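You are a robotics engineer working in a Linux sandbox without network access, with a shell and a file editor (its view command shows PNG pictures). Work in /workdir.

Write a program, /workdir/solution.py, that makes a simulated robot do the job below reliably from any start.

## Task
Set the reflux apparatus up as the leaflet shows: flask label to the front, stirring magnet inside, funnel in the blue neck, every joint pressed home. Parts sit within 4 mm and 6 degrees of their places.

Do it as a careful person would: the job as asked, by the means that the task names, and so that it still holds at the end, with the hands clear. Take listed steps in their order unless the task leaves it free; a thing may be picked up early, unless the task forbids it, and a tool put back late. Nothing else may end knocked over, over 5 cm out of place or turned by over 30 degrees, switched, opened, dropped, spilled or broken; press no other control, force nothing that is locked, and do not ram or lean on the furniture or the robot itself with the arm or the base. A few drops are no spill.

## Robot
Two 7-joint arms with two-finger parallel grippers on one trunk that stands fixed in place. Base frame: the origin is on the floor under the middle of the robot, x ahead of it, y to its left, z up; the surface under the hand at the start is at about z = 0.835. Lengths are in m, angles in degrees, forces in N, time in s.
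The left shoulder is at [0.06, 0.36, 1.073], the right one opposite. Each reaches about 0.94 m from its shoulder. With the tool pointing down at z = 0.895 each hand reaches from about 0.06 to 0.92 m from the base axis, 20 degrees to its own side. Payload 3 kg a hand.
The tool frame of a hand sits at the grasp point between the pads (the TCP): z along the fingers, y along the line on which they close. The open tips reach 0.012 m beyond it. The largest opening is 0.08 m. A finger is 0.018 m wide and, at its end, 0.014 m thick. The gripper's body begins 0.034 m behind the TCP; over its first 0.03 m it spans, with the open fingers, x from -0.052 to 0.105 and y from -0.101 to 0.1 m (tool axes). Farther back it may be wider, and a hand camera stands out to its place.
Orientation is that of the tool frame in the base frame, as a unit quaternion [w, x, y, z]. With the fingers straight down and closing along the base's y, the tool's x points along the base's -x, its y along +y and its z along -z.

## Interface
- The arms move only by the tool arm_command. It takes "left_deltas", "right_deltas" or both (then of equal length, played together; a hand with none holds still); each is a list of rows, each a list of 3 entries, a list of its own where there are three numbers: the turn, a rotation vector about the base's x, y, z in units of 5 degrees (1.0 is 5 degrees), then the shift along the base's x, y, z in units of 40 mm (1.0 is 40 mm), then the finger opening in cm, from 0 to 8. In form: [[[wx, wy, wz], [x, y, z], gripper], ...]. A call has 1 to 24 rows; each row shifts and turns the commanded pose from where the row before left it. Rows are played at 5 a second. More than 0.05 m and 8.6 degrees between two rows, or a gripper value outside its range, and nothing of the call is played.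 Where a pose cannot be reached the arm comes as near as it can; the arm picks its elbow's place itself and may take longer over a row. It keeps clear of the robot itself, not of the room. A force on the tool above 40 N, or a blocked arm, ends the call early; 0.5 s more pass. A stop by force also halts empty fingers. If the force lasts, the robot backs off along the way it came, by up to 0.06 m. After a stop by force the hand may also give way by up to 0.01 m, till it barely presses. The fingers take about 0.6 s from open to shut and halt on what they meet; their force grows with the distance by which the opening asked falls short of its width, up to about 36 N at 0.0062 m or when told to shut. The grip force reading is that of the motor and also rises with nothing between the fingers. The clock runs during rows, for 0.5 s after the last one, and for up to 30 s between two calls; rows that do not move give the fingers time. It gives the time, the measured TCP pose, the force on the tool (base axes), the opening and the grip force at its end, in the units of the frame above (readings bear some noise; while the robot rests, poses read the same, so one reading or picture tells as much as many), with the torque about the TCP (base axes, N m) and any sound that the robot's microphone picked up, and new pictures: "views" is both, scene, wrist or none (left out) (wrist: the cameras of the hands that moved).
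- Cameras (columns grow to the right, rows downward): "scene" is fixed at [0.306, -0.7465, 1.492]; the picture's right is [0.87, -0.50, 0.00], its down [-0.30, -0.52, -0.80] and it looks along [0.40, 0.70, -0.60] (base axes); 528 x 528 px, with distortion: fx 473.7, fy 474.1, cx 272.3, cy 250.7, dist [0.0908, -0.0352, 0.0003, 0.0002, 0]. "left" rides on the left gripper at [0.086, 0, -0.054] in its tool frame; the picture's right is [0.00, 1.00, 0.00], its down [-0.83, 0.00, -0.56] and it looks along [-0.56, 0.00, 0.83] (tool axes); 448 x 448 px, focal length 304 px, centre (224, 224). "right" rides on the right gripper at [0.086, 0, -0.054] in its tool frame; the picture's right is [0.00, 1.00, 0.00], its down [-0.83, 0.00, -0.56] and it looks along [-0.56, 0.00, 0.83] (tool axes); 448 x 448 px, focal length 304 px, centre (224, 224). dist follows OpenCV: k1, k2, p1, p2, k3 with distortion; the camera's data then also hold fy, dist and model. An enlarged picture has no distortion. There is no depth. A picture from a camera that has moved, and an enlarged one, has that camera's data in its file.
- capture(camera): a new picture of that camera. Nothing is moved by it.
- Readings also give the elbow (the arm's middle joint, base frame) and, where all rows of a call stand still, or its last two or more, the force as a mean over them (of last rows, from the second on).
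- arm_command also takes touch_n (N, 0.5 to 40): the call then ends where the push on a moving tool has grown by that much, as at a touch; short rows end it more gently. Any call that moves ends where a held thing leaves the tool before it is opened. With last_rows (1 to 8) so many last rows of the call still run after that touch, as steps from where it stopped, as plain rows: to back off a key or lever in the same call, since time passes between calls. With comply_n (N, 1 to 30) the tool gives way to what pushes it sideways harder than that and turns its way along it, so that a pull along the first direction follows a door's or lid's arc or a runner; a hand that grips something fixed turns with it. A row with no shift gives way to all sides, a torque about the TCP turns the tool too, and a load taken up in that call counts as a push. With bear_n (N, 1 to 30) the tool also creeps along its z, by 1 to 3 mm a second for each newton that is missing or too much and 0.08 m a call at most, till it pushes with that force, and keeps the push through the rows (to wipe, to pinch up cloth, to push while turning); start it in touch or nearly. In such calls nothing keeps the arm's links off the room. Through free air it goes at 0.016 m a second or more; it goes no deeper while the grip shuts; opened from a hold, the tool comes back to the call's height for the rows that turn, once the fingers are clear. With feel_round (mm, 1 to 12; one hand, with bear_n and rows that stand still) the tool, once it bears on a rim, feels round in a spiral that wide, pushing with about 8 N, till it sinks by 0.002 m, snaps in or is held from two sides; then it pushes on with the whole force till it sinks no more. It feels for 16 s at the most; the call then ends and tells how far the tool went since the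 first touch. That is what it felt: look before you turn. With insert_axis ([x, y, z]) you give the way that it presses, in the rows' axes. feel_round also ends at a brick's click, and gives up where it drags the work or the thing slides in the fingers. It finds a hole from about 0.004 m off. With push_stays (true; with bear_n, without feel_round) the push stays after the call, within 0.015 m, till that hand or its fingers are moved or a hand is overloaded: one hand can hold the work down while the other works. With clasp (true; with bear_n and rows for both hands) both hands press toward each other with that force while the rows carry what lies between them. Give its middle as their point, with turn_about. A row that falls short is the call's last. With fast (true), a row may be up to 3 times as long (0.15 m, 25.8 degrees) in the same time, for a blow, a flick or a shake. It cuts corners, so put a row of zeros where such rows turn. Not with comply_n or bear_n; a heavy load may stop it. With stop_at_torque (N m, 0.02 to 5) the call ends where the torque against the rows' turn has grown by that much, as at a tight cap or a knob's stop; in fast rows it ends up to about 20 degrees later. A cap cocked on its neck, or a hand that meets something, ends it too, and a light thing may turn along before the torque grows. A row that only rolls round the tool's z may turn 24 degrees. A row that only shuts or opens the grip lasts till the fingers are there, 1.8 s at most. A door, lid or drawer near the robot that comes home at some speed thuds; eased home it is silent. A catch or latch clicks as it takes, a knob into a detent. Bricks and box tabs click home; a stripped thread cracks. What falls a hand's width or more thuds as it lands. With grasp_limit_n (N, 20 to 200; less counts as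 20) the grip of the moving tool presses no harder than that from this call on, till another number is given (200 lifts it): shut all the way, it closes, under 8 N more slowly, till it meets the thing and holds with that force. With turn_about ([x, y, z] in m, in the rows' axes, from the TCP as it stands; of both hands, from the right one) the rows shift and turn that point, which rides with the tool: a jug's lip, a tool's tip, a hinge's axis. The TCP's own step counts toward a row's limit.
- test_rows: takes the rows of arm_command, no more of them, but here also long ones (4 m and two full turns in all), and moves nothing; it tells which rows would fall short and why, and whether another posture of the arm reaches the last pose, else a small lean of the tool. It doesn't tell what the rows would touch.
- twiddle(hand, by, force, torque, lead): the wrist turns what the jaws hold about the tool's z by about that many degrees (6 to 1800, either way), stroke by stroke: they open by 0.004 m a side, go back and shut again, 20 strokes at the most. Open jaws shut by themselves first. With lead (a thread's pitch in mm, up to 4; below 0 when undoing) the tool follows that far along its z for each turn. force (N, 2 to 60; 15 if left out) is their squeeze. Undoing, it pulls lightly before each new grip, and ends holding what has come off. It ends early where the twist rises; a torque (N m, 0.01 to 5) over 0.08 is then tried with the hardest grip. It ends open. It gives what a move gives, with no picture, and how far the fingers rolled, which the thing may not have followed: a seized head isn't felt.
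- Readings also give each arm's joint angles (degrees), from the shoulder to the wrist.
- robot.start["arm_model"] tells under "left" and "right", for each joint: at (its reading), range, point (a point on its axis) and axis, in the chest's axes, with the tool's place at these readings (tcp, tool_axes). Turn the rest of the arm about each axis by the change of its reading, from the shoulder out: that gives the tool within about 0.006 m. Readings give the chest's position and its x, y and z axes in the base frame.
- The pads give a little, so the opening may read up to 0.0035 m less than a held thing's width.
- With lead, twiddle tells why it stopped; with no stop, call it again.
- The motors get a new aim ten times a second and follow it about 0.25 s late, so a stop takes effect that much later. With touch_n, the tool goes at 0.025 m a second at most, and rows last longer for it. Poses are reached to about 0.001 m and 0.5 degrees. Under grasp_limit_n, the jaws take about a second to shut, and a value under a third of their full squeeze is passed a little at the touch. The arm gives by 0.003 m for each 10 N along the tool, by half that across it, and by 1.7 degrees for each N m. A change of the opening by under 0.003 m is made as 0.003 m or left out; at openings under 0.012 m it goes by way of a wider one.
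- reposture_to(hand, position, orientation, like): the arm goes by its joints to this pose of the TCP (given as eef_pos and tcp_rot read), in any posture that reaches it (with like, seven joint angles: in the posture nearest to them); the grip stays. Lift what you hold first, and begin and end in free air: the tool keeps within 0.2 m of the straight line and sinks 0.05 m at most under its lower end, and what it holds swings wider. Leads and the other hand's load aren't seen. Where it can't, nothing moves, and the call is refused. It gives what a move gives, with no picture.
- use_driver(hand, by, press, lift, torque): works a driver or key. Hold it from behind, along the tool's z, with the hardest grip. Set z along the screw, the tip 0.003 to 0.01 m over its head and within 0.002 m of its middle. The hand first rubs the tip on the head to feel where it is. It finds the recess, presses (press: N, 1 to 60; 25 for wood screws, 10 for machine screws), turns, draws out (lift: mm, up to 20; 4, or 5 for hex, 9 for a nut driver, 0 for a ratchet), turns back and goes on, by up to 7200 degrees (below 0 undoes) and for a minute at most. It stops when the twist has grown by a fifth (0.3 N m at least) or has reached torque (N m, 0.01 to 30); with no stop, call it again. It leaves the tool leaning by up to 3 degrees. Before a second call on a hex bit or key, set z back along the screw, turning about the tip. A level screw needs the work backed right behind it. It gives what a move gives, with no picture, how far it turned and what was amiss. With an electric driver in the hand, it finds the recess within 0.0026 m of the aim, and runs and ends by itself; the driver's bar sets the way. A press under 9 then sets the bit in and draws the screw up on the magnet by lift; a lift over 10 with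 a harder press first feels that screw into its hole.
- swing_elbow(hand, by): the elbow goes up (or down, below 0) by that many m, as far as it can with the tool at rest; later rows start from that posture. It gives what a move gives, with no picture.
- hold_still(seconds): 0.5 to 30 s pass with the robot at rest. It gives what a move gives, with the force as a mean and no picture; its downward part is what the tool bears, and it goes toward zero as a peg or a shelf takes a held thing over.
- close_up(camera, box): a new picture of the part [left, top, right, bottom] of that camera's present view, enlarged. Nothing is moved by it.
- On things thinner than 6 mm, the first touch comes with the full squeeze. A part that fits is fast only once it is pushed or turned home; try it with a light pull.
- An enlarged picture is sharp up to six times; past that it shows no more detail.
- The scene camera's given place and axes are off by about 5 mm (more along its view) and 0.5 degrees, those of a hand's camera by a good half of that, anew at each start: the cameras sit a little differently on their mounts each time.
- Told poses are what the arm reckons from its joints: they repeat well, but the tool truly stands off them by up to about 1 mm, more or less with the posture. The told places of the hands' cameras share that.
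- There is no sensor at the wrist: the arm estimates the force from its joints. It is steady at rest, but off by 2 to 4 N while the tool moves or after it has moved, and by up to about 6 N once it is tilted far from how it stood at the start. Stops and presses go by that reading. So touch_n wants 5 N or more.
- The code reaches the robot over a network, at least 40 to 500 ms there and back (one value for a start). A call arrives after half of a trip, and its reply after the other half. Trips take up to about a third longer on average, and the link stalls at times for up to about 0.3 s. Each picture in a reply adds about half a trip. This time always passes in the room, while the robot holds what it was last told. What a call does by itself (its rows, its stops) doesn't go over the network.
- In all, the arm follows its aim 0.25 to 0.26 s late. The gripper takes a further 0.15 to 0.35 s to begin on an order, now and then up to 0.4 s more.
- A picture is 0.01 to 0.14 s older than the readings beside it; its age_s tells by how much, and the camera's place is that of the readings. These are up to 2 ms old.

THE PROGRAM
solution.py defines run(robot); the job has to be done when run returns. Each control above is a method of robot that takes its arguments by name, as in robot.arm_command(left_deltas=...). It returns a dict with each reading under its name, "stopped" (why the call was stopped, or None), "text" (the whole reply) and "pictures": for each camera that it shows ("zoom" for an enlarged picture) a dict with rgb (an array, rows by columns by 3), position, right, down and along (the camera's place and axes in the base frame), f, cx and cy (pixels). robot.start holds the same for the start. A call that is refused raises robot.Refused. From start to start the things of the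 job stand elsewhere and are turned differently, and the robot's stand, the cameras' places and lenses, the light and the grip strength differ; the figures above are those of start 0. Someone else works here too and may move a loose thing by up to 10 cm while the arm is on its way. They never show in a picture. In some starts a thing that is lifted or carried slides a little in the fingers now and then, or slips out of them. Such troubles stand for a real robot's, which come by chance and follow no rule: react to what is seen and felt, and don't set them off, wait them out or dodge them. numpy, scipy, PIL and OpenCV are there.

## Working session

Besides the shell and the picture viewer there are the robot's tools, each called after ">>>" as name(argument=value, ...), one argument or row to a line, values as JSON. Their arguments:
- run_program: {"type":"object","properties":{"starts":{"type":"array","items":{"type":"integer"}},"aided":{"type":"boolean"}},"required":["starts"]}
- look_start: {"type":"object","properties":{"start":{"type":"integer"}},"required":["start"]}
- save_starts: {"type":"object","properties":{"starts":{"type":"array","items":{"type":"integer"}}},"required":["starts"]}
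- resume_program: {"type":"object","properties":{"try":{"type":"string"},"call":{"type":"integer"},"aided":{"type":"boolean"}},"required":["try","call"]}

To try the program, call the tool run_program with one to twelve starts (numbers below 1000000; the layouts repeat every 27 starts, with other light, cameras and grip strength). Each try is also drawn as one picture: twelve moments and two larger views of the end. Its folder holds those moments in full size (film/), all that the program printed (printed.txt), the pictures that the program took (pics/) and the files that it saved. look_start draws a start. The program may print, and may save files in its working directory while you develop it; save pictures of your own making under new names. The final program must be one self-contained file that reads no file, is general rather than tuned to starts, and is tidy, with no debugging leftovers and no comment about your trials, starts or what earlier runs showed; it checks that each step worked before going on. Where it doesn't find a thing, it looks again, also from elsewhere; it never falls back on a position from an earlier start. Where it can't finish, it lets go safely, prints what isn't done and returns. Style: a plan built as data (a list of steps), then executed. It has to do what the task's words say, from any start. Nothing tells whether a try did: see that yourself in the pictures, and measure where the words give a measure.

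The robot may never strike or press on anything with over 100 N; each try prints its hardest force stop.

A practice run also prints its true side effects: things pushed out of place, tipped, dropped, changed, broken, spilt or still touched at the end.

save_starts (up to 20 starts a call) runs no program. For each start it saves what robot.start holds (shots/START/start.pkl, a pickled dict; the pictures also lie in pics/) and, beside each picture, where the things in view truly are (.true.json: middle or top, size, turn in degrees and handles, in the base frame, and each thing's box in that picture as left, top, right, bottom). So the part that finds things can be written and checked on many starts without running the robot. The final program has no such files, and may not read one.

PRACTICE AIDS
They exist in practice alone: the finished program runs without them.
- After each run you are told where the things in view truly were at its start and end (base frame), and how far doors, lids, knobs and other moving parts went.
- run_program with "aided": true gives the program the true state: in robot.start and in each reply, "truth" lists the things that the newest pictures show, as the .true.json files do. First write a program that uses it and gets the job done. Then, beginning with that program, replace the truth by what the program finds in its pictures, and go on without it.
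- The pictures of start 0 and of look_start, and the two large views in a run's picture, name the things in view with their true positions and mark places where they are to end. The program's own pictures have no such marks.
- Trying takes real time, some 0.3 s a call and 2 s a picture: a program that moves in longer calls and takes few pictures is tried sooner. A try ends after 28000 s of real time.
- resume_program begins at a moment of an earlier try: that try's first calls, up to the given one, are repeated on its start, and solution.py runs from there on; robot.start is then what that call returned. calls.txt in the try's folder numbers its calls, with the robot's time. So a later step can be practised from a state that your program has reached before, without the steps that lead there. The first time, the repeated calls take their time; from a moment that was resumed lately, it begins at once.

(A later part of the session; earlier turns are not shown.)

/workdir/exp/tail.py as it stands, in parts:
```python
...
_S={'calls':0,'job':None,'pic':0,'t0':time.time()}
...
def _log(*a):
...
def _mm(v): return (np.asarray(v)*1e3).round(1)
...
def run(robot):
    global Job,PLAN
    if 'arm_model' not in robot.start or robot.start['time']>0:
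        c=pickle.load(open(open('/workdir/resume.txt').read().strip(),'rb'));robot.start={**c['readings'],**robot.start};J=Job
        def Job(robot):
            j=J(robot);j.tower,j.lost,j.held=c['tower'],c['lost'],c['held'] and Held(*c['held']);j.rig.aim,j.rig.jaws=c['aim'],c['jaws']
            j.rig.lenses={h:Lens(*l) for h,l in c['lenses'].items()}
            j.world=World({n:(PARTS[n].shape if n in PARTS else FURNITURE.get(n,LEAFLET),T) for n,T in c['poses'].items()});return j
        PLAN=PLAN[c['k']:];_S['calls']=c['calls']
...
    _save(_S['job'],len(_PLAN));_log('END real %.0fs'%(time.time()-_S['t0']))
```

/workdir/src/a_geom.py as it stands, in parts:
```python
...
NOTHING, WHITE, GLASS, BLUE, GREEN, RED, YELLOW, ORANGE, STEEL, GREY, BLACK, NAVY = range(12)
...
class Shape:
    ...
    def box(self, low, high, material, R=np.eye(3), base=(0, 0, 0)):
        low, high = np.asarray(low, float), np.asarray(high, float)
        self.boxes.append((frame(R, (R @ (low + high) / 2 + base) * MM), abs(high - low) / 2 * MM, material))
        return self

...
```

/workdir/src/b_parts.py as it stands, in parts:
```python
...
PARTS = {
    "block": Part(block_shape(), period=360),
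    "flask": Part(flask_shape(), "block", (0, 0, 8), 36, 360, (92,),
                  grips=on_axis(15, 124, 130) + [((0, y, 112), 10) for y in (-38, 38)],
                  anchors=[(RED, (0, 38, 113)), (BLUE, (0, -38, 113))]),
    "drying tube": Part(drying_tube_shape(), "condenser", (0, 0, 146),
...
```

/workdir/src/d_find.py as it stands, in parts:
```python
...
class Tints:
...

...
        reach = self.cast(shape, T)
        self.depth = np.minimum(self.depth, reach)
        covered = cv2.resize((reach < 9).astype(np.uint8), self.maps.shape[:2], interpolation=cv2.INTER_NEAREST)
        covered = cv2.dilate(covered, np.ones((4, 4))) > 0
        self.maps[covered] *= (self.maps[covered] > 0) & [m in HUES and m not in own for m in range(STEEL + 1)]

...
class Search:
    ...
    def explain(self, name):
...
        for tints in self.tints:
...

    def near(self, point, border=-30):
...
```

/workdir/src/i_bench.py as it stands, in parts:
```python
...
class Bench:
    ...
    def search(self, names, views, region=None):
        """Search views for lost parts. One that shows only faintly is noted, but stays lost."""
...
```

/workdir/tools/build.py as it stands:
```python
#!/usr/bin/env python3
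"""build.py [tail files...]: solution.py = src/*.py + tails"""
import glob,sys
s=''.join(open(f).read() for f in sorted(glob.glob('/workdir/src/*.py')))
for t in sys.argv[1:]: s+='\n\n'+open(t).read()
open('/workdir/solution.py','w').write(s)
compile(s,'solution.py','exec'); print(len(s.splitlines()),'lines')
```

>>> run_program(
  starts=[5,0],
  aided=true,
)

```text
start 5: the program crashed; ended at 47 s after 39 calls; force stops 0; side effects: none; picture: runs/014_start5/film.png
truly, at the start (base frame, m): heating block middle [0.743, -0.03, 0.864], turned -90.0 degrees; stirring magnet middle [0.614, -0.293, 0.868], turned -69.0 degrees; dial thermometer middle [0.712, 0.074, 0.852], turned 60.0 degrees; three-neck flask middle [0.685, 0.214, 0.884], turned -26.0 degrees; thermometer adaptor middle [0.622, 0.061, 0.845], turned -14.0 degrees; rubber sleeve middle [0.625, -0.348, 0.872], turned -114.0 degrees; stem thermometer middle [0.776, 0.301, 0.925], turned -90.0 degrees; dropping funnel middle [0.58, -0.249, 0.862], turned 49.0 degrees; funnel stopper middle [0.606, -0.07, 0.846], turned -7.0 degrees; coil condenser middle [0.782, -0.152, 0.918], turned -8.0 degrees; drying tube middle [0.605, -0.023, 0.847], turned -33.0 degrees; vented bung middle [0.816, 0.089, 0.845], turned 126.0 degrees; bench balance tare key middle [0.703, 0.521, 0.939], slid to -0.0 (shut 0.0, open 0.002); leaflet middle [0.989, -0.244, 0.968], turned -87.0 degrees
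truly, at the end (base frame, m): heating block middle [0.743, -0.03, 0.864], turned -90.0 degrees; stirring magnet middle [0.614, -0.293, 0.868], turned -69.0 degrees; dial thermometer middle [0.712, 0.074, 0.852], turned 60.0 degrees; three-neck flask middle [0.685, 0.214, 0.884], turned -26.0 degrees; thermometer adaptor middle [0.622, 0.061, 0.845], turned -14.0 degrees; rubber sleeve middle [0.625, -0.348, 0.872], turned -114.0 degrees; stem thermometer middle [0.776, 0.301, 0.925], turned -90.0 degrees; dropping funnel middle [0.58, -0.249, 0.862], turned 49.0 degrees; funnel stopper middle [0.606, -0.07, 0.846], turned -7.0 degrees; coil condenser middle [0.782, -0.152, 0.918], turned -8.0 degrees; drying tube middle [0.605, -0.023, 0.847], turned -33.0 degrees; vented bung middle [0.816, 0.089, 0.845], turned 126.0 degrees
truly, parts that move: bench balance tare key slides from 0 (shut) to 2 (open) mm: -0 at the start, -0 to -0 on the way, -0 at the end
[0 0s c1] STEP find the parts
Traceback (most recent call last):
  File "solution.py", line 2541, in run
    _run(robot);_save(_S['job'],len(_PLAN));_log('END real %.0fs'%(time.time()-_S['t0']))
    ~~~~^^^^^^^
  File "solution.py", line 2463, in run
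    if not job.attempt(step):
           ~~~~~~~~~~~^^^^^^
  File "solution.py", line 2489, in g
    r=f(*a,**k)
  File "solution.py", line 2435, in attempt
    step.action(self, *filter(None, [step.part]))
    ~~~~~~~~~~~^^^^^^^^^^^^^^^^^^^^^^^^^^^^^^^^^^
  File "solution.py", line 1989, in survey
    racks = Search(views, World()).racks()
            ~~~~~~^^^^^^^^^^^^^^^^
  File "solution.py", line 916, in __init__
    self.tints = [Tints(view, world.things) for view in views]
                  ~~~~~^^^^^^^^^^^^^^^^^^^^
  File "solution.py", line 823, in __init__
    self.explain(shape, T)
    ~~~~~~~~~~~~^^^^^^^^^^
  File "solution.py", line 868, in explain
    own = {*shape.cones[:, 9], *(box[2] for box in shape.boxes), *([BLUE] if shape is PARTS["block"].shape else [])}
            ^^^^^^^^^^^
AttributeError: 'Balls' object has no attribute 'cones'

start 0: the program crashed; ended at 49 s after 39 calls; force stops 0; side effects: none; picture: runs/014_start0/film.png
truly, at the start (base frame, m): heating block middle [0.813, -0.082, 0.864], turned -76.0 degrees; stirring magnet middle [0.625, -0.39, 0.868], turned -90.0 degrees; dial thermometer middle [0.787, 0.189, 0.852], turned 51.0 degrees; three-neck flask middle [0.619, 0.145, 0.884], turned 91.0 degrees; thermometer adaptor middle [0.652, 0.049, 0.845], turned 61.0 degrees; rubber sleeve middle [0.628, -0.342, 0.872], turned -89.0 degrees; stem thermometer middle [0.776, 0.301, 0.925], turned -90.0 degrees; dropping funnel middle [0.733, -0.21, 0.917], turned -90.0 degrees; funnel stopper middle [0.685, -0.137, 0.845], turned 171.0 degrees; coil condenser middle [0.588, -0.153, 0.848], turned -55.0 degrees; drying tube middle [0.797, -0.362, 0.847], turned -81.0 degrees; vented bung middle [0.622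, 0.016, 0.845], turned 96.0 degrees
truly, at the end (base frame, m): heating block middle [0.813, -0.082, 0.864], turned -76.0 degrees; stirring magnet middle [0.625, -0.39, 0.868], turned -90.0 degrees; dial thermometer middle [0.787, 0.189, 0.852], turned 51.0 degrees; three-neck flask middle [0.619, 0.145, 0.884], turned 91.0 degrees; thermometer adaptor middle [0.652, 0.049, 0.845], turned 61.0 degrees; rubber sleeve middle [0.628, -0.342, 0.872], turned -89.0 degrees; stem thermometer middle [0.776, 0.301, 0.925], turned -90.0 degrees; dropping funnel middle [0.733, -0.21, 0.917], turned -90.0 degrees; funnel stopper middle [0.685, -0.137, 0.845], turned 171.0 degrees; coil condenser middle [0.588, -0.153, 0.848], turned -55.0 degrees; drying tube middle [0.797, -0.362, 0.847], turned -81.0 degrees; vented bung middle [0.622, 0.016, 0.845], turned 96.0 degrees
truly, parts that move: bench balance tare key slides from 0 (shut) to 2 (open) mm: -0 at the start, -0 to -0 on the way, -0 at the end
[0 0s c1] STEP find the parts
Traceback (most recent call last):
  File "solution.py", line 2541, in run
    _run(robot);_save(_S['job'],len(_PLAN));_log('END real %.0fs'%(time.time()-_S['t0']))
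    ~~~~^^^^^^^
  File "solution.py", line 2463, in run
    if not job.attempt(step):
           ~~~~~~~~~~~^^^^^^
  File "solution.py", line 2489, in g
    r=f(*a,**k)
  File "solution.py", line 2435, in attempt
    step.action(self, *filter(None, [step.part]))
    ~~~~~~~~~~~^^^^^^^^^^^^^^^^^^^^^^^^^^^^^^^^^^
  File "solution.py", line 1989, in survey
    racks = Search(views, World()).racks()
            ~~~~~~^^^^^^^^^^^^^^^^
  File "solution.py", line 916, in __init__
    self.tints = [Tints(view, world.things) for view in views]
                  ~~~~~^^^^^^^^^^^^^^^^^^^^
  File "solution.py", line 823, in __init__
    self.explain(shape, T)
    ~~~~~~~~~~~~^^^^^^^^^^
  File "solution.py", line 868, in explain
    own = {*shape.cones[:, 9], *(box[2] for box in shape.boxes), *([BLUE] if shape is PARTS["block"].shape else [])}
            ^^^^^^^^^^^
AttributeError: 'Balls' object has no attribute 'cones'
```

```bash
cd /workdir; python3 - <<'E'
p='/workdir/src/d_find.py';s=open(p).read()
s=s.replace('''    def explain(self, shape, T):
        """Take the pixels that a found thing covers out of the search."""''','''    def explain(self, shape, T, own=()):
        """Take the pixels that a thing covers out of the search, but for hues that are not its own."""''')
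s=s.replace('''        own = {*shape.cones[:, 9], *(box[2] for box in shape.boxes), *([BLUE] if shape is PARTS["block"].shape else [])}
''','')
s=s.replace('''        for tints in self.tints:
            tints.explain(*self.world.things[name])
''','''        shape, T = self.world.things[name]
        own = {*shape.cones[:, 9], *(box[2] for box in shape.boxes), *([BLUE] if name == "block" else [])}
        for tints in self.tints:
            tints.explain(shape, T, own)
''')
open(p,'w').write(s)
p='/workdir/exp/tail.py';s=open(p).read()
s=s.replace('''def _log(*a):
    j=_S['job'];print('[%d %.0fs c%.0f]'%(_S['calls'],j.rig.readings['time'] if j else 0,time.process_time()),*a,flush=True)''','''_LOG=open('log.txt','w');_print=print
def _log(*a):
    j=_S['job'];_print('[%d %.0fs c%.0f]'%(_S['calls'],j.rig.readings['time'] if j else 0,time.process_time()),*a,flush=True,file=_LOG)
def print(*a):
    _log('!!',*a)
    if str(a[0]).startswith('Not done'): _print(str(a[0])[:60])''')
s=s.replace('''    _run(robot);_save''','''    try: _run(robot)
    except Exception: _log('CRASH',traceback.format_exc()[-1500:]);_print('CRASH')
    _save''')
open(p,'w').write(s)
E
python3 tools/build.py exp/tail.py
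```

```text
2548 lines
```

>>> run_program(
  starts=[0],
  aided=true,
)

```text
start 0: the program ran to its end; ended at 593 s after 417 calls; force stops 0; side effects: none; picture: runs/015_start0/film.png
truly, at the start (base frame, m): heating block middle [0.813, -0.082, 0.864], turned -76.0 degrees; stirring magnet middle [0.625, -0.39, 0.868], turned -90.0 degrees; dial thermometer middle [0.787, 0.189, 0.852], turned 51.0 degrees; three-neck flask middle [0.619, 0.145, 0.884], turned 91.0 degrees; thermometer adaptor middle [0.652, 0.049, 0.845], turned 61.0 degrees; rubber sleeve middle [0.628, -0.342, 0.872], turned -89.0 degrees; stem thermometer middle [0.776, 0.301, 0.925], turned -90.0 degrees; dropping funnel middle [0.733, -0.21, 0.917], turned -90.0 degrees; funnel stopper middle [0.685, -0.137, 0.845], turned 171.0 degrees; coil condenser middle [0.588, -0.153, 0.848], turned -55.0 degrees; drying tube middle [0.797, -0.362, 0.847], turned -81.0 degrees; vented bung middle [0.622, 0.016, 0.845], turned 96.0 degrees
truly, at the end (base frame, m): heating block middle [0.754, -0.034, 0.864], turned -92.0 degrees; stirring magnet middle [0.625, -0.39, 0.868], turned -90.0 degrees; dial thermometer middle [0.694, -0.084, 0.886], turned 84.0 degrees; three-neck flask middle [0.755, -0.034, 0.911], turned -92.0 degrees; thermometer adaptor middle [0.652, 0.049, 0.845], turned 61.0 degrees; rubber sleeve middle [0.617, 0.173, 0.844], turned 64.0 degrees; stem thermometer middle [0.776, 0.301, 0.925], turned -90.0 degrees; dropping funnel middle [0.733, -0.21, 0.917], turned -90.0 degrees; funnel stopper middle [0.685, -0.137, 0.845], turned 171.0 degrees; coil condenser middle [0.546, -0.161, 0.859], turned 127.0 degrees; drying tube middle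 [0.797, -0.362, 0.847], turned -81.0 degrees; vented bung middle [0.623, 0.016, 0.845], turned 64.0 degrees
truly, parts that move: bench balance tare key slides from 0 (shut) to 2 (open) mm: -0 at the start, -0 to -0 on the way, -0 at the end; spares drawer slides from 0 (shut) to 350 (open) mm: 0 at the start, 0 to 0 on the way, 0 at the end
Not done: stirring magnet into the flask; adaptor into the r
```

```bash
cd /workdir && cat runs/015_start0/log.txt | head -200 && cat runs/015_start0/printed.txt | tail -20 && wc -l src/*.py
```

```text
[0 0s c1] STEP find the parts
[39 48s c26]   search block 14 q0.75 m0.75 [815.  -82.2 863. ] [-0.  0.  1.] -166
[39 48s c29]   search flask 14 q0.71 m0.49 [618.7 145.8 883.8] [-0.01  1.   -0.03] -179
[39 48s c32]   search drying tube 14 q0.67 m0.63 [ 797.4 -362.2  846.8] [-0.16  0.99 -0.  ] -174
[39 48s c34]   search thermometer 14 q0.81 m0.66 [775.8 301.7 925.4] [0.01 0.01 1.  ] -117
[39 48s c35]   search bung 14 q0.77 m0.65 [621.6  16.3 845.1] [ 0.1  -0.97  0.23] 153
[39 48s c37]   search stopper 14 q0.83 m0.73 [ 684.8 -137.5  845.8] [ 0.75 -0.59  0.29] 138
[39 48s c41]   search sleeve 14 q0.78 m0.68 [ 628.6 -341.7  871.2] [-0.   -0.01  1.  ] -103
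[39 48s c57]   search condenser 14 q0.81 m0.71 [ 588.5 -153.3  847.5] [0.81 0.58 0.  ] 125
[39 48s c69]   search funnel 14 q0.65 m0.47 [ 733.2 -210.2  917.8] [-0.01  0.    1.  ] 179
[39 48s c74]   search adaptor 14 q0.95 m0.78 [651.5  48.9 844.7] [-0.48 -0.88  0.  ] -28
[39 48s c79]   search dial 14 q0.74 m0.71 [786.7 188.8 852. ] [ 0.77 -0.63 -0.05] 44
[39 48s c81]   search magnet 14 q0.71 m0.62 [ 625.1 -390.3  869.9] [0.03 0.86 0.5 ] -161
[39 48s c81] STEP set the heating block up
[39 48s c82]  goal [755.3 -30.  835.2] []
[39 48s c82]  drag right 2.01 90.3mm 14.1d
[48 89s c83]   refit block q0.72 0.8mm 0.1d
[50 92s c83]   refit block q0.76 0.6mm 0.1d
[57 102s c83]   refit block q0.72 3.1mm 0.1d
[57 102s c83] STEP flask into the block, label to the front
[57 102s c85]  take flask left tilt62 cost0.65 key(False, 154, np.float64(45.0)) open40
[70 121s c86]   refit flask q0.79 0.9mm 0.5d
[73 126s c86]   refit flask q0.83 0.7mm 0.4d
[76 130s c86]   held flask q0.74 tip [ 2.2 -0.  -0.5] 0.7d w18.7
[76 130s c86]  put_down flask False
[87 146s c87]   refit flask q0.78 2.5mm 0.2d
[87 146s c87] !! flask into the block, label to the front: 
[87 146s c88]  take flask right tilt15 cost0.14 key(False, 6, np.float64(60.0)) open50
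[101 165s c88]   refit flask q0.78 1.0mm 0.3d
[104 169s c89]   refit flask q0.08 1.1mm 0.2d
[106 172s c89] !! flask into the block, label to the front: the flask is not where it was
[183 257s c99]   search flask 14 q0.00 m0.00 [ 0.   0.  67.7] [0. 0. 1.] 0
[183 257s c99] !! flask into the block, label to the front: not to be found: flask
[256 346s c109]   search flask 14 q0.74 m0.50 [641.4 221.1 902.4] [ 0. -0.  1.] 180
[256 346s c111]  take flask left tilt15 cost0.15 key(False, 6, np.float64(315.0)) open50
[266 367s c111]   refit flask q0.80 0.7mm 0.2d
[269 370s c111]   refit flask q0.79 0.3mm 0.1d
[272 375s c111]   held flask q0.79 tip [-0.6 -0.6 -0.3] 0.5d w27.9
[292 397s c113]   host block q0.72 [0.62 0.81] [-0.6 -0.5  0.8] 0.2d
[292 397s c113]   held flask q0.73 tip [ 0.2 -0.3  0.9] 0.4d w27.9
[293 399s c113]  lined left tilt15 cost0.00 keyNone open50
[294 400s c113]   trim tip-seat [-0.5  0.4 39. ] 0.2d F[ 1.1  0.8 -2. ] w27.9
[298 404s c113]   trimmed tip-seat [-1.2 -0.5 39.3] 0.2d F[ 1.5 -0.2 -3.2] w27.9
[299 406s c113]   press tip-seat [-0.4 -0.3  1.5] 0.3d F[-0.3 -0.1 -0.7] w27.9
[306 413s c113]   HEARD snap
[306 413s c113]   pressed True tip-seat [ 1.2 -1.2 -0.1] 0.8d F[-5.2  3.2 22.6] w27.9
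[306 413s c113] !! flask snapped
[309 418s c113] STEP dial thermometer into the block's well
[309 418s c115]  take dial left tilt3 cost0.80 key(False, 33, 0) open52
[323 438s c115]   refit dial q0.85 0.1mm 0.5d
[326 442s c115]   refit dial q0.87 0.8mm 0.5d
[329 445s c115]   held dial q0.80 tip [-0.2  0.2  3.2] 1.9d w30.3
[349 469s c117]   host block q0.85 [0.81 0.85 0.93 0.84] [ 0.2  0.1 -0.2] 0.3d
[349 469s c117]   held dial q0.79 tip [ 2.7 -0.4  1.3] 2.1d w30.3
[350 471s c118]  lined left tilt90 cost0.00 keyNone open52
[351 473s c118]   trim tip-seat [-0.3 -0.3 33.4] 0.1d F[ 0.8 -1.8  1.2] w30.3
[355 477s c118]   trimmed tip-seat [-0.5 -0.4 33.3] 0.1d F[ 0.1 -0.4  0.4] w30.3
[356 478s c118]   press tip-seat [-0.4 -0.3  0.8] 0.1d F[ 1.5 -0.3  0.2] w30.3
[370 492s c118]   STOP arm_command stopped in row 2 (left hand): the held thing left the tool; the commanded pose is now the 
[370 492s c118]   pressed False tip-seat [  0.8  -0.  -25. ] 1.3d F[0.1 0.2 1. ] w2.7
[370 492s c118] !! dial NO SNAP
[373 498s c118] STEP stirring magnet into the flask
[373 498s c118]  take magnet right tilt15 cost1.00 key(False, 11, 0) open30
[388 516s c118]   refit magnet q0.71 7.6mm 22.9d
[388 516s c125]  take sleeve right tilt1 cost0.34 key(False, 46, 0) open40
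[392 527s c125]   refit sleeve q0.55 2.3mm 0.5d
[392 527s c125]   refit sleeve q0.45 2.2mm 0.6d
[395 532s c125]   refit sleeve q0.52 1.2mm 0.1d
[395 532s c125]   refit sleeve q0.43 1.2mm 0.1d
[398 535s c126]   held sleeve q0.44 tip [-0.3  4.1 -1.8] 7.9d w16.7
[398 535s c126]  put_down sleeve [615.3 170.  835.2]
[411 554s c126]   refit sleeve q0.66 4.4mm 0.3d
[411 554s c126]   refit sleeve q0.51 4.3mm 0.4d
[411 554s c132] !! stirring magnet into the flask: the fingers cannot get at the magnet
[411 554s c138] !! stirring magnet into the flask: the fingers cannot get at the magnet
[411 554s c145] !! stirring magnet into the flask: the fingers cannot get at the magnet
[411 554s c152] !! stirring magnet into the flask: the fingers cannot get at the magnet
[411 554s c158] !! stirring magnet into the flask: the fingers cannot get at the magnet
[411 554s c163] !! stirring magnet into the flask: the fingers cannot get at the magnet
[411 554s c169] !! stirring magnet into the flask: the fingers cannot get at the magnet
[411 554s c175] !! stirring magnet into the flask: the fingers cannot get at the magnet
[411 554s c175] !! Not done: stirring magnet into the flask; adaptor into the red neck; sleeve onto the adaptor; stem thermometer through the sleeve; funnel into the blue neck; stopper into the funnel; condenser into the middle neck; drying tube onto the condenser; bung into the drying tube
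[417 593s c175] END real 708s
Not done: stirring magnet into the flask; adaptor into the r
   290 src/a_geom.py
   206 src/b_parts.py
   264 src/c_fit.py
   401 src/d_find.py
   122 src/e_arm.py
   101 src/f_world.py
   381 src/g_plan.py
   141 src/h_rig.py
   218 src/i_bench.py
   345 src/j_job.py
  2469 total
```

```bash
cd /workdir && cat src/j_job.py
```

```text
# ---------------------------------------------------------------- the job

GATE = 15 * MM
TOUCH = 8.0


class Job(Bench):
    """The handling of the parts."""

    def creep(self, hand, goal, slack):
        """Move gently to a pose. Gives whether the tool came within the slack of it before it touched anything."""
        reply = self.rig.move(hand, goal, 0.01, touch_n=TOUCH)
        return not reply["stopped"] or separation(self.rig.tool(hand), goal)[0] < slack

    def descend(self, hand, name, goal, slack=4 * MM):
        """Creep from the present pose to one at a part; where something is in the way, go back."""
        start = self.rig.aim[hand]
        if not self.creep(hand, goal, slack):
            self.rig.move(hand, start)
            self.lost.add(name)
            raise Trouble(f"something is in the way at the {name}")

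    def take(self, name, hold):
        """Pick a part up."""
        hand, before = hold.hand, self.world.pose(name)
        self.park(OTHER[hand])
        self.rig.grip(hand, hold.opening)
        self.go(hand, shifted(hold.tool, hold.away), hold.q)
        self.confirm(hand, name)
        T = self.world.pose(name)
        tool = carried(name, before, T) @ hold.tool
        grasp = Grasps((inverse(T) @ tool)[None], np.array([hold.width]), np.zeros(1), [None])
        if angle_between(before[:3, 2], T[:3, 2]) > 30 or not self.planner.holds(name, T, grasp, self.world, hold.rise, [hand], 0):
            raise Replan
        hover = shifted(tool, hold.away)
        self.rig.move(hand, shifted(tool, 0.4 * hold.away) if separation(hover, self.rig.aim[hand])[0] < MM else hover)
        self.descend(hand, name, tool)
        try:
            self.confirm(hand, name, 1.5 * MM)
            if np.linalg.norm(apply(inverse(self.world.pose(name)) @ T, PARTS[name].shape.middle) - PARTS[name].shape.middle) > 5 * MM:
                raise Trouble(f"the {name} has moved")
            width = self.rig.grip(hand, 0, grasp_limit_n=200)
            if not 1.5 * MM < width < hold.width + 4 * MM:
                self.lost.add(name)
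                raise Trouble(f"the fingers missed the {name}")
        except Trouble:
            self.rig.grip(hand, hold.opening)
            self.rig.move(hand, hover)
            raise
        self.held = Held(hand, name, squeezed(inverse(T) @ self.rig.tool(hand)), width + 2 * MM)
        del self.world.things[name]
        self.rig.move(hand, shifted(self.rig.aim[hand], hold.rise * EZ), 0.01, rest=1)
        self.check_grip()
        self.fit_held([self.look_at(hand, name, self.held_pose())], 2 * MM, 5)

    def check_grip(self):
        """See that the held part is still between the fingers; else it is lost."""
        if self.held and self.rig.width(self.held.hand) < 0.5 * self.held.width - 1.5 * MM + 1.5 * MM * (self.held.width < 0.01):
            name, T = self.held.name, self.held_pose()
            self.held = None
            self.world.put(name, shifted(T, (TABLE - apply(T, PARTS[name].shape.skin(0.008))[:, 2].min()) * EZ))
            self.lost.add(name)
            raise Trouble(f"the {name} has slipped out of the fingers")

    def let_go(self, hold, T):
        """Open the fingers at a part's new pose and draw the hand away."""
        hand, name = self.held.hand, self.held.name
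        self.rig.relax(hand)
        self.rig.grip(hand, hold.opening)
        self.held = None
        self.world.put(name, T)
        self.rig.move(hand, shifted(self.rig.aim[hand], hold.away), 0.01)

    def ways_to(self, T, rise):
        """The ways to bring the held part to a pose, or to one that is like it."""
        hand, name, grasp, width = self.held
        return self.planner.holds(name, T, as_held(name, grasp, width), self.world, rise, [hand], 0.3 * MM)

    def put_down(self, spot=None, keep_off={}):
        """Lay the held part on the counter: at this pose if it can be, else wherever there is room."""
        hand, name = self.held.hand, self.held.name
        self.park(OTHER[hand])
        spots = [pose for pose, _ in self.planner.spots(name, self.held_pose(), self.world, keep_off)]
        for T in spots if spot is None else [spot, *spots]:
            for hold in self.ways_to(shifted(T, 1.5 * MM * EZ), 0.05)[:1]:
                self.go(hand, shifted(hold.tool, 0.05 * EZ), hold.q)
                self.check_grip()
                self.creep(hand, shifted(hold.tool, -1.5 * MM * EZ), 0)
                self.let_go(hold, T)
                with contextlib.suppress(Trouble):
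                    self.confirm(hand, name, 5 * MM)
                return self.find_lost()
        raise Trouble(f"there is no room to put the {name} down")

    def nudge(self, name, stroke):
        """Press the shut fingertips on a lying part and slide it along."""
        hand, first = stroke.hand, stroke.tools[0]
        self.park(OTHER[hand])
        self.rig.grip(hand, 0)
        self.go(hand, backed(first, HOVER), stroke.q)
        before = self.world.pose(name)
        self.confirm(hand, name)
        T = self.world.pose(name)
        if angle_between(before[:3, 2], T[:3, 2]) > 8:
            raise Replan
        offset = (self.middle(name) - apply(before, PARTS[name].shape.middle)) * (1, 1, 0)
        self.rig.move(hand, backed(shifted(first, offset), 0.03))
        self.descend(hand, name, shifted(first, offset), 8 * MM)
        offset[2] = max(self.rig.aim[hand][2, 3] - first[2, 3], 0) - 4 * MM
        for tool in corners(stroke.tools):
            if self.rig.move(hand, shifted(tool, offset), 0.008)["stopped"]:
                break
        self.world.put(name, frame(p=offset * (1, 1, 0)) @ tool @ inverse(first) @ before)
        self.rig.move(hand, backed(self.rig.aim[hand], HOVER), 0.01)
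        with contextlib.suppress(Trouble):
            self.confirm(hand, name, 5 * MM)
        self.find_lost()

    def picks(self, name, spare=False):
        T = upright_roll(name, self.world.pose(name))
        foot = apply(T, PARTS[name].shape.skin(0.008))[:, 2].min()
        rise = 0.035 + max(TABLE + 0.05 - foot, 0) * (0.4 if abs(T[2, 2]) < 0.7 else 1)
        return T, self.planner.holds(name, T, grasps_of(name, spare), self.world, rise)

    def fetch(self, name, seats=None, keep_off={}, waiting=()):
        """Take a part in a grasp that suits one of the seats; with no seats, just move it to a free spot.

        A part that the fingers cannot get at is slid into the open, or its neighbours are moved away.
        """
        for _ in range(10):
            with contextlib.suppress(Replan):
                T, picks = self.picks(name)
                pair = best_pair(picks, seats or [])
                if pair and pair[0].cost + pair[1].cost < 2.6:
                    return self.take(name, pair[0])
                if not picks or (seats and not pair):
                    lying = abs(T[2, 2]) < 0.7 and name not in ("flask", "dial") and not picks
                    stroke = self.planner.nudge(name, T, self.world) if lying else None
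                    if stroke and stroke.worth > 1:
                        self.nudge(name, stroke)
                        continue
                    picks = picks or self.picks(name, spare=True)[1]
                cost, hold, spot = self.planner.relay(name, T, picks, seats, self.world, keep_off)
                if pair and pair[0].cost + pair[1].cost < cost + 1.5:
                    return self.take(name, pair[0])
                if hold is None:
                    self.make_room(name, keep_off, waiting)
                    continue
                self.take(name, hold)
                self.put_down(spot, keep_off)
                if seats is None:
                    return
        raise Trouble(f"the {name} cannot be taken in a fitting grasp")

    def make_room(self, name, keep_off, waiting):
        """Move the neighbour that hems a part in most, or else slide the part as far as it goes."""
        top = self.middle(name) + np.outer([0, 0.05, 0.1], EZ)
        gaps = {other: self.world.only(other).clearance(top, np.array([0.03, 0.08, 0.08]), 0.1)
                for other in self.loose() if other not in (name, *waiting)}
        if gaps and min(gaps.values()) < 0.05 and len(waiting) < 2:
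            zone = {"zone": (Balls(top[:1], np.array([0.12])), np.eye(4))}
            return self.fetch(min(gaps, key=gaps.get), None, {**keep_off, **zone}, (*waiting, name))
        stroke = self.planner.nudge(name, self.world.pose(name), self.world)
        if stroke is None:
            raise Trouble(f"the fingers cannot get at the {name}")
        self.nudge(name, stroke)

    def seat(self, name):
        """Where a part belongs; for the magnet, where it is let go."""
        host = self.world.pose(PARTS[name].host)
        R = axes_from(host[:3, 2], self.world.pose("flask" if "flask" in self.tower else "block")[:3, 0])
        return frame(R @ turn(EX, 90 * (name == "magnet")), apply(host, PARTS[name].seat[:3, 3]))

    def seat_for_held(self):
        """The held part's seat, turned as near to how it is held as its symmetry allows."""
        name, now = self.held.name, self.held_pose()
        seat, period = self.seat(name), PARTS[name].period
        roll = angle_about(seat[:3, 2], seat[:3, 0], now[:3, 0])
        return seat @ frame(turn(EZ, roll - wrap(roll, period) if period else roll))

    def line_up(self, name):
        """Bring the held part over its host, and set it right by the other hand's camera."""
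        hand, part = self.held.hand, PARTS[name]
        up = (part.dip + GATE) * EZ
        ways = self.ways_to(self.seat(name), part.dip + GATE)
        if not ways:
            self.put_down()
            raise Replan
        self.park(OTHER[hand])
        self.go(hand, shifted(ways[0].tool, up), ways[0].q)
        self.check_grip()
        self.rig.grip(OTHER[hand], OPEN)
        mouth = self.mouth(name)
        for stations in self.stations(name, self.held_pose(), mouth):
            with contextlib.suppress(NoWay):
                for _ in range(4):
                    self.observe(name, stations, mouth)
                    stations.reverse()
                    seat = self.seat_for_held()
                    hand_goal, now = seat @ self.held.grasp, self.held_pose()
                    grasp = Grasps(self.held.grasp[None], np.array([self.held.width]), np.zeros(1), [None])
                    ways = self.planner.holds(name, seat, grasp, self.world, part.dip + GATE, [hand], -MM)
                    distance, angle = separation(now, shifted(seat, up))
                    if not ways or angle > 25:
                        raise Replan
                    self.rig.move(hand, shifted(hand_goal, up), 0.01, rest=1)
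                    if distance < 4 * MM and angle < 3:
                        return ways[0]
        raise Trouble(f"the {name} cannot be lined up")

    def mouth(self, name):
        """The middle of the opening that takes a part."""
        return self.seat(name)[:3, 3] + (PARTS[name].dip - 0.012 * (name == "magnet")) * EZ

    def press(self, hand):
        """Push down, harder and harder, till a joint snaps home. Gives whether it did."""
        for _ in range(14):
            if "snap" in self.rig.heard or self.rig.force(hand)[2] > 32:
                break
            if self.rig.move(hand, shifted(self.rig.aim[hand], -2.5 * MM * EZ), rest=1)["stopped"]:
                break
        return "snap" in self.rig.heard

    def install(self, name):
        """Fetch a part and press it home in its host."""
        part = PARTS[name]
        if not self.held:
            self.fetch(name, self.planner.holds(name, self.seat(name), grasps_of(name), self.world, part.dip + GATE))
        hand, hold = self.held.hand, self.line_up(name)
        seat, tip = self.seat_for_held(), apply(inverse(self.held.grasp), np.zeros(3))
        gate = self.rig.aim[hand]
        near = shifted(hold.tool, (part.dip + 3 * MM) * EZ)
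        self.rig.move(hand, near, 0.005, rest=1)
        self.rig.trim(hand, near, tip)
        self.rig.heard = ""
        goal = shifted(self.rig.aim[hand], -(part.dip + 2 * MM) * EZ)
        if name != "magnet":
            if not self.creep(hand, goal, 4 * MM):
                self.rig.move(hand, gate, 0.01)
                raise Trouble(f"the {name} does not go into the {part.host}")
            snapped = self.press(hand)
            print(name, "snapped" if snapped else "NO SNAP")
        self.let_go(hold, seat if name != "magnet" else shifted(seat, -0.14 * EZ))
        self.tower.append(name)

    def block_goal(self):
        """The place for the block, its front toward the robot, that needs the fewest parts moved, and the way there."""
        start, room = self.world.pose("block")[:3, 3], self.world.pose("racks")[:3, 3]
        options = []
        for X, Y in grid(0.01, 0.15, 0.24, 0.37, 0.02):
            goal = room + (X, Y, 0)
            lane = np.linspace(start, goal, 12) + 0.02 * EZ
            zone = {"lane": (Balls(np.vstack([lane, goal + 0.02 * EZ]), np.r_[np.full(12, 0.095), 0.11]), np.eye(4))}
            blockers = [name for name in self.loose()
                        if World(zone).clearance(apply(self.world.pose(name), PARTS[name].shape.skin(0.008))) < 0]
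            tight = self.world.only("racks", "leaflet").clearance(lane[3:], 0.075) < 0
            options.append((len(blockers) + ("flask" in blockers) + 5 * tight + 8 * abs(goal[0] - 0.68) + 4 * abs(goal[1]),
                            frame(turn(EZ, 180), goal), zone, blockers))
        return min(options, key=lambda option: option[0])[1:]

    def set_up(self, name):
        """Clear the way, and drag the block by its rim to where both hands can work on it."""
        goal, zone, blockers = self.block_goal()
        zone["room"] = (Balls(goal[None, :3, 3], np.array([0.16])), np.eye(4))
        for blocker in blockers:
            self.fetch(blocker, None, zone)
        for _ in range(6):
            distance, angle = separation(self.world.pose(name), goal)
            if distance < 0.02 and angle < 2.5:
                return
            with contextlib.suppress(Replan):
                self.drag(name, self.planner.haul(self.world.pose(name), goal, self.world))
        raise Trouble("the block does not come to its place")

    def drag(self, name, stroke):
        if stroke is None:
            raise Trouble("the block cannot be moved")
        hand, before = stroke.hand, self.world.pose(name)
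        self.park(OTHER[hand])
        self.rig.grip(hand, RIM_OPENING)
        self.go(hand, backed(stroke.tools[0], HOVER), stroke.q)
        self.confirm(hand, name)
        if separation(before, self.world.pose(name))[0] > 4 * MM:
            raise Replan
        self.descend(hand, name, stroke.tools[0])
        try:
            self.confirm(hand, name)
            if not 0.012 < self.rig.grip(hand, 0, grasp_limit_n=28) < 0.03:
                self.lost.add(name)
                raise Trouble("the fingers missed the block's rim")
            for tool in stroke.tools[[0, -1]]:
                self.rig.move(hand, shifted(tool, -3 * MM * EZ), 0.015)
            moved = self.rig.tool(hand) @ inverse(stroke.tools[0]) @ before
            self.put(name, frame(axes_from(EZ, moved[:3, 0]), (*moved[:2, 3], before[2, 3])))
        finally:
            self.rig.relax(hand)
            self.rig.grip(hand, RIM_OPENING)
            self.rig.move(hand, backed(self.rig.aim[hand], HOVER))
        self.confirm(hand, name, 5 * MM)

    def attempt(self, step):
        """Carry a step out, starting over after each trouble. Gives whether it was done."""
        for _ in range(8):
            try:
                self.check_grip()
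                if self.held and self.held.name != step.part:
                    self.put_down()
                if self.world.things:
                    self.find_lost()
                step.action(self, *filter(None, [step.part]))
                return True
            except Trouble as trouble:
                print(f"{step.text}: {trouble}")
        return False


Step = collections.namedtuple("Step", "text action part")
PLAN = [
    Step("find the parts", Job.survey, None),
    Step("set the heating block up", Job.set_up, "block"),
    Step("flask into the block, label to the front", Job.install, "flask"),
    Step("dial thermometer into the block's well", Job.install, "dial"),
    Step("stirring magnet into the flask", Job.install, "magnet"),
    Step("adaptor into the red neck", Job.install, "adaptor"),
    Step("sleeve onto the adaptor", Job.install, "sleeve"),
    Step("stem thermometer through the sleeve", Job.install, "thermometer"),
    Step("funnel into the blue neck", Job.install, "funnel"),
    Step("stopper into the funnel", Job.install, "stopper"),
    Step("condenser into the middle neck", Job.install, "condenser"),
    Step("drying tube onto the condenser", Job.install, "drying tube"),
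    Step("bung into the drying tube", Job.install, "bung"),
]


def run(robot):
    job = Job(robot)
    for k, step in enumerate(PLAN):
        if not job.attempt(step):
            print("Not done: " + "; ".join(step.text for step in PLAN[k:]))
            break
    for hand in HANDS:
        with contextlib.suppress(Trouble):
            job.park(hand)
```

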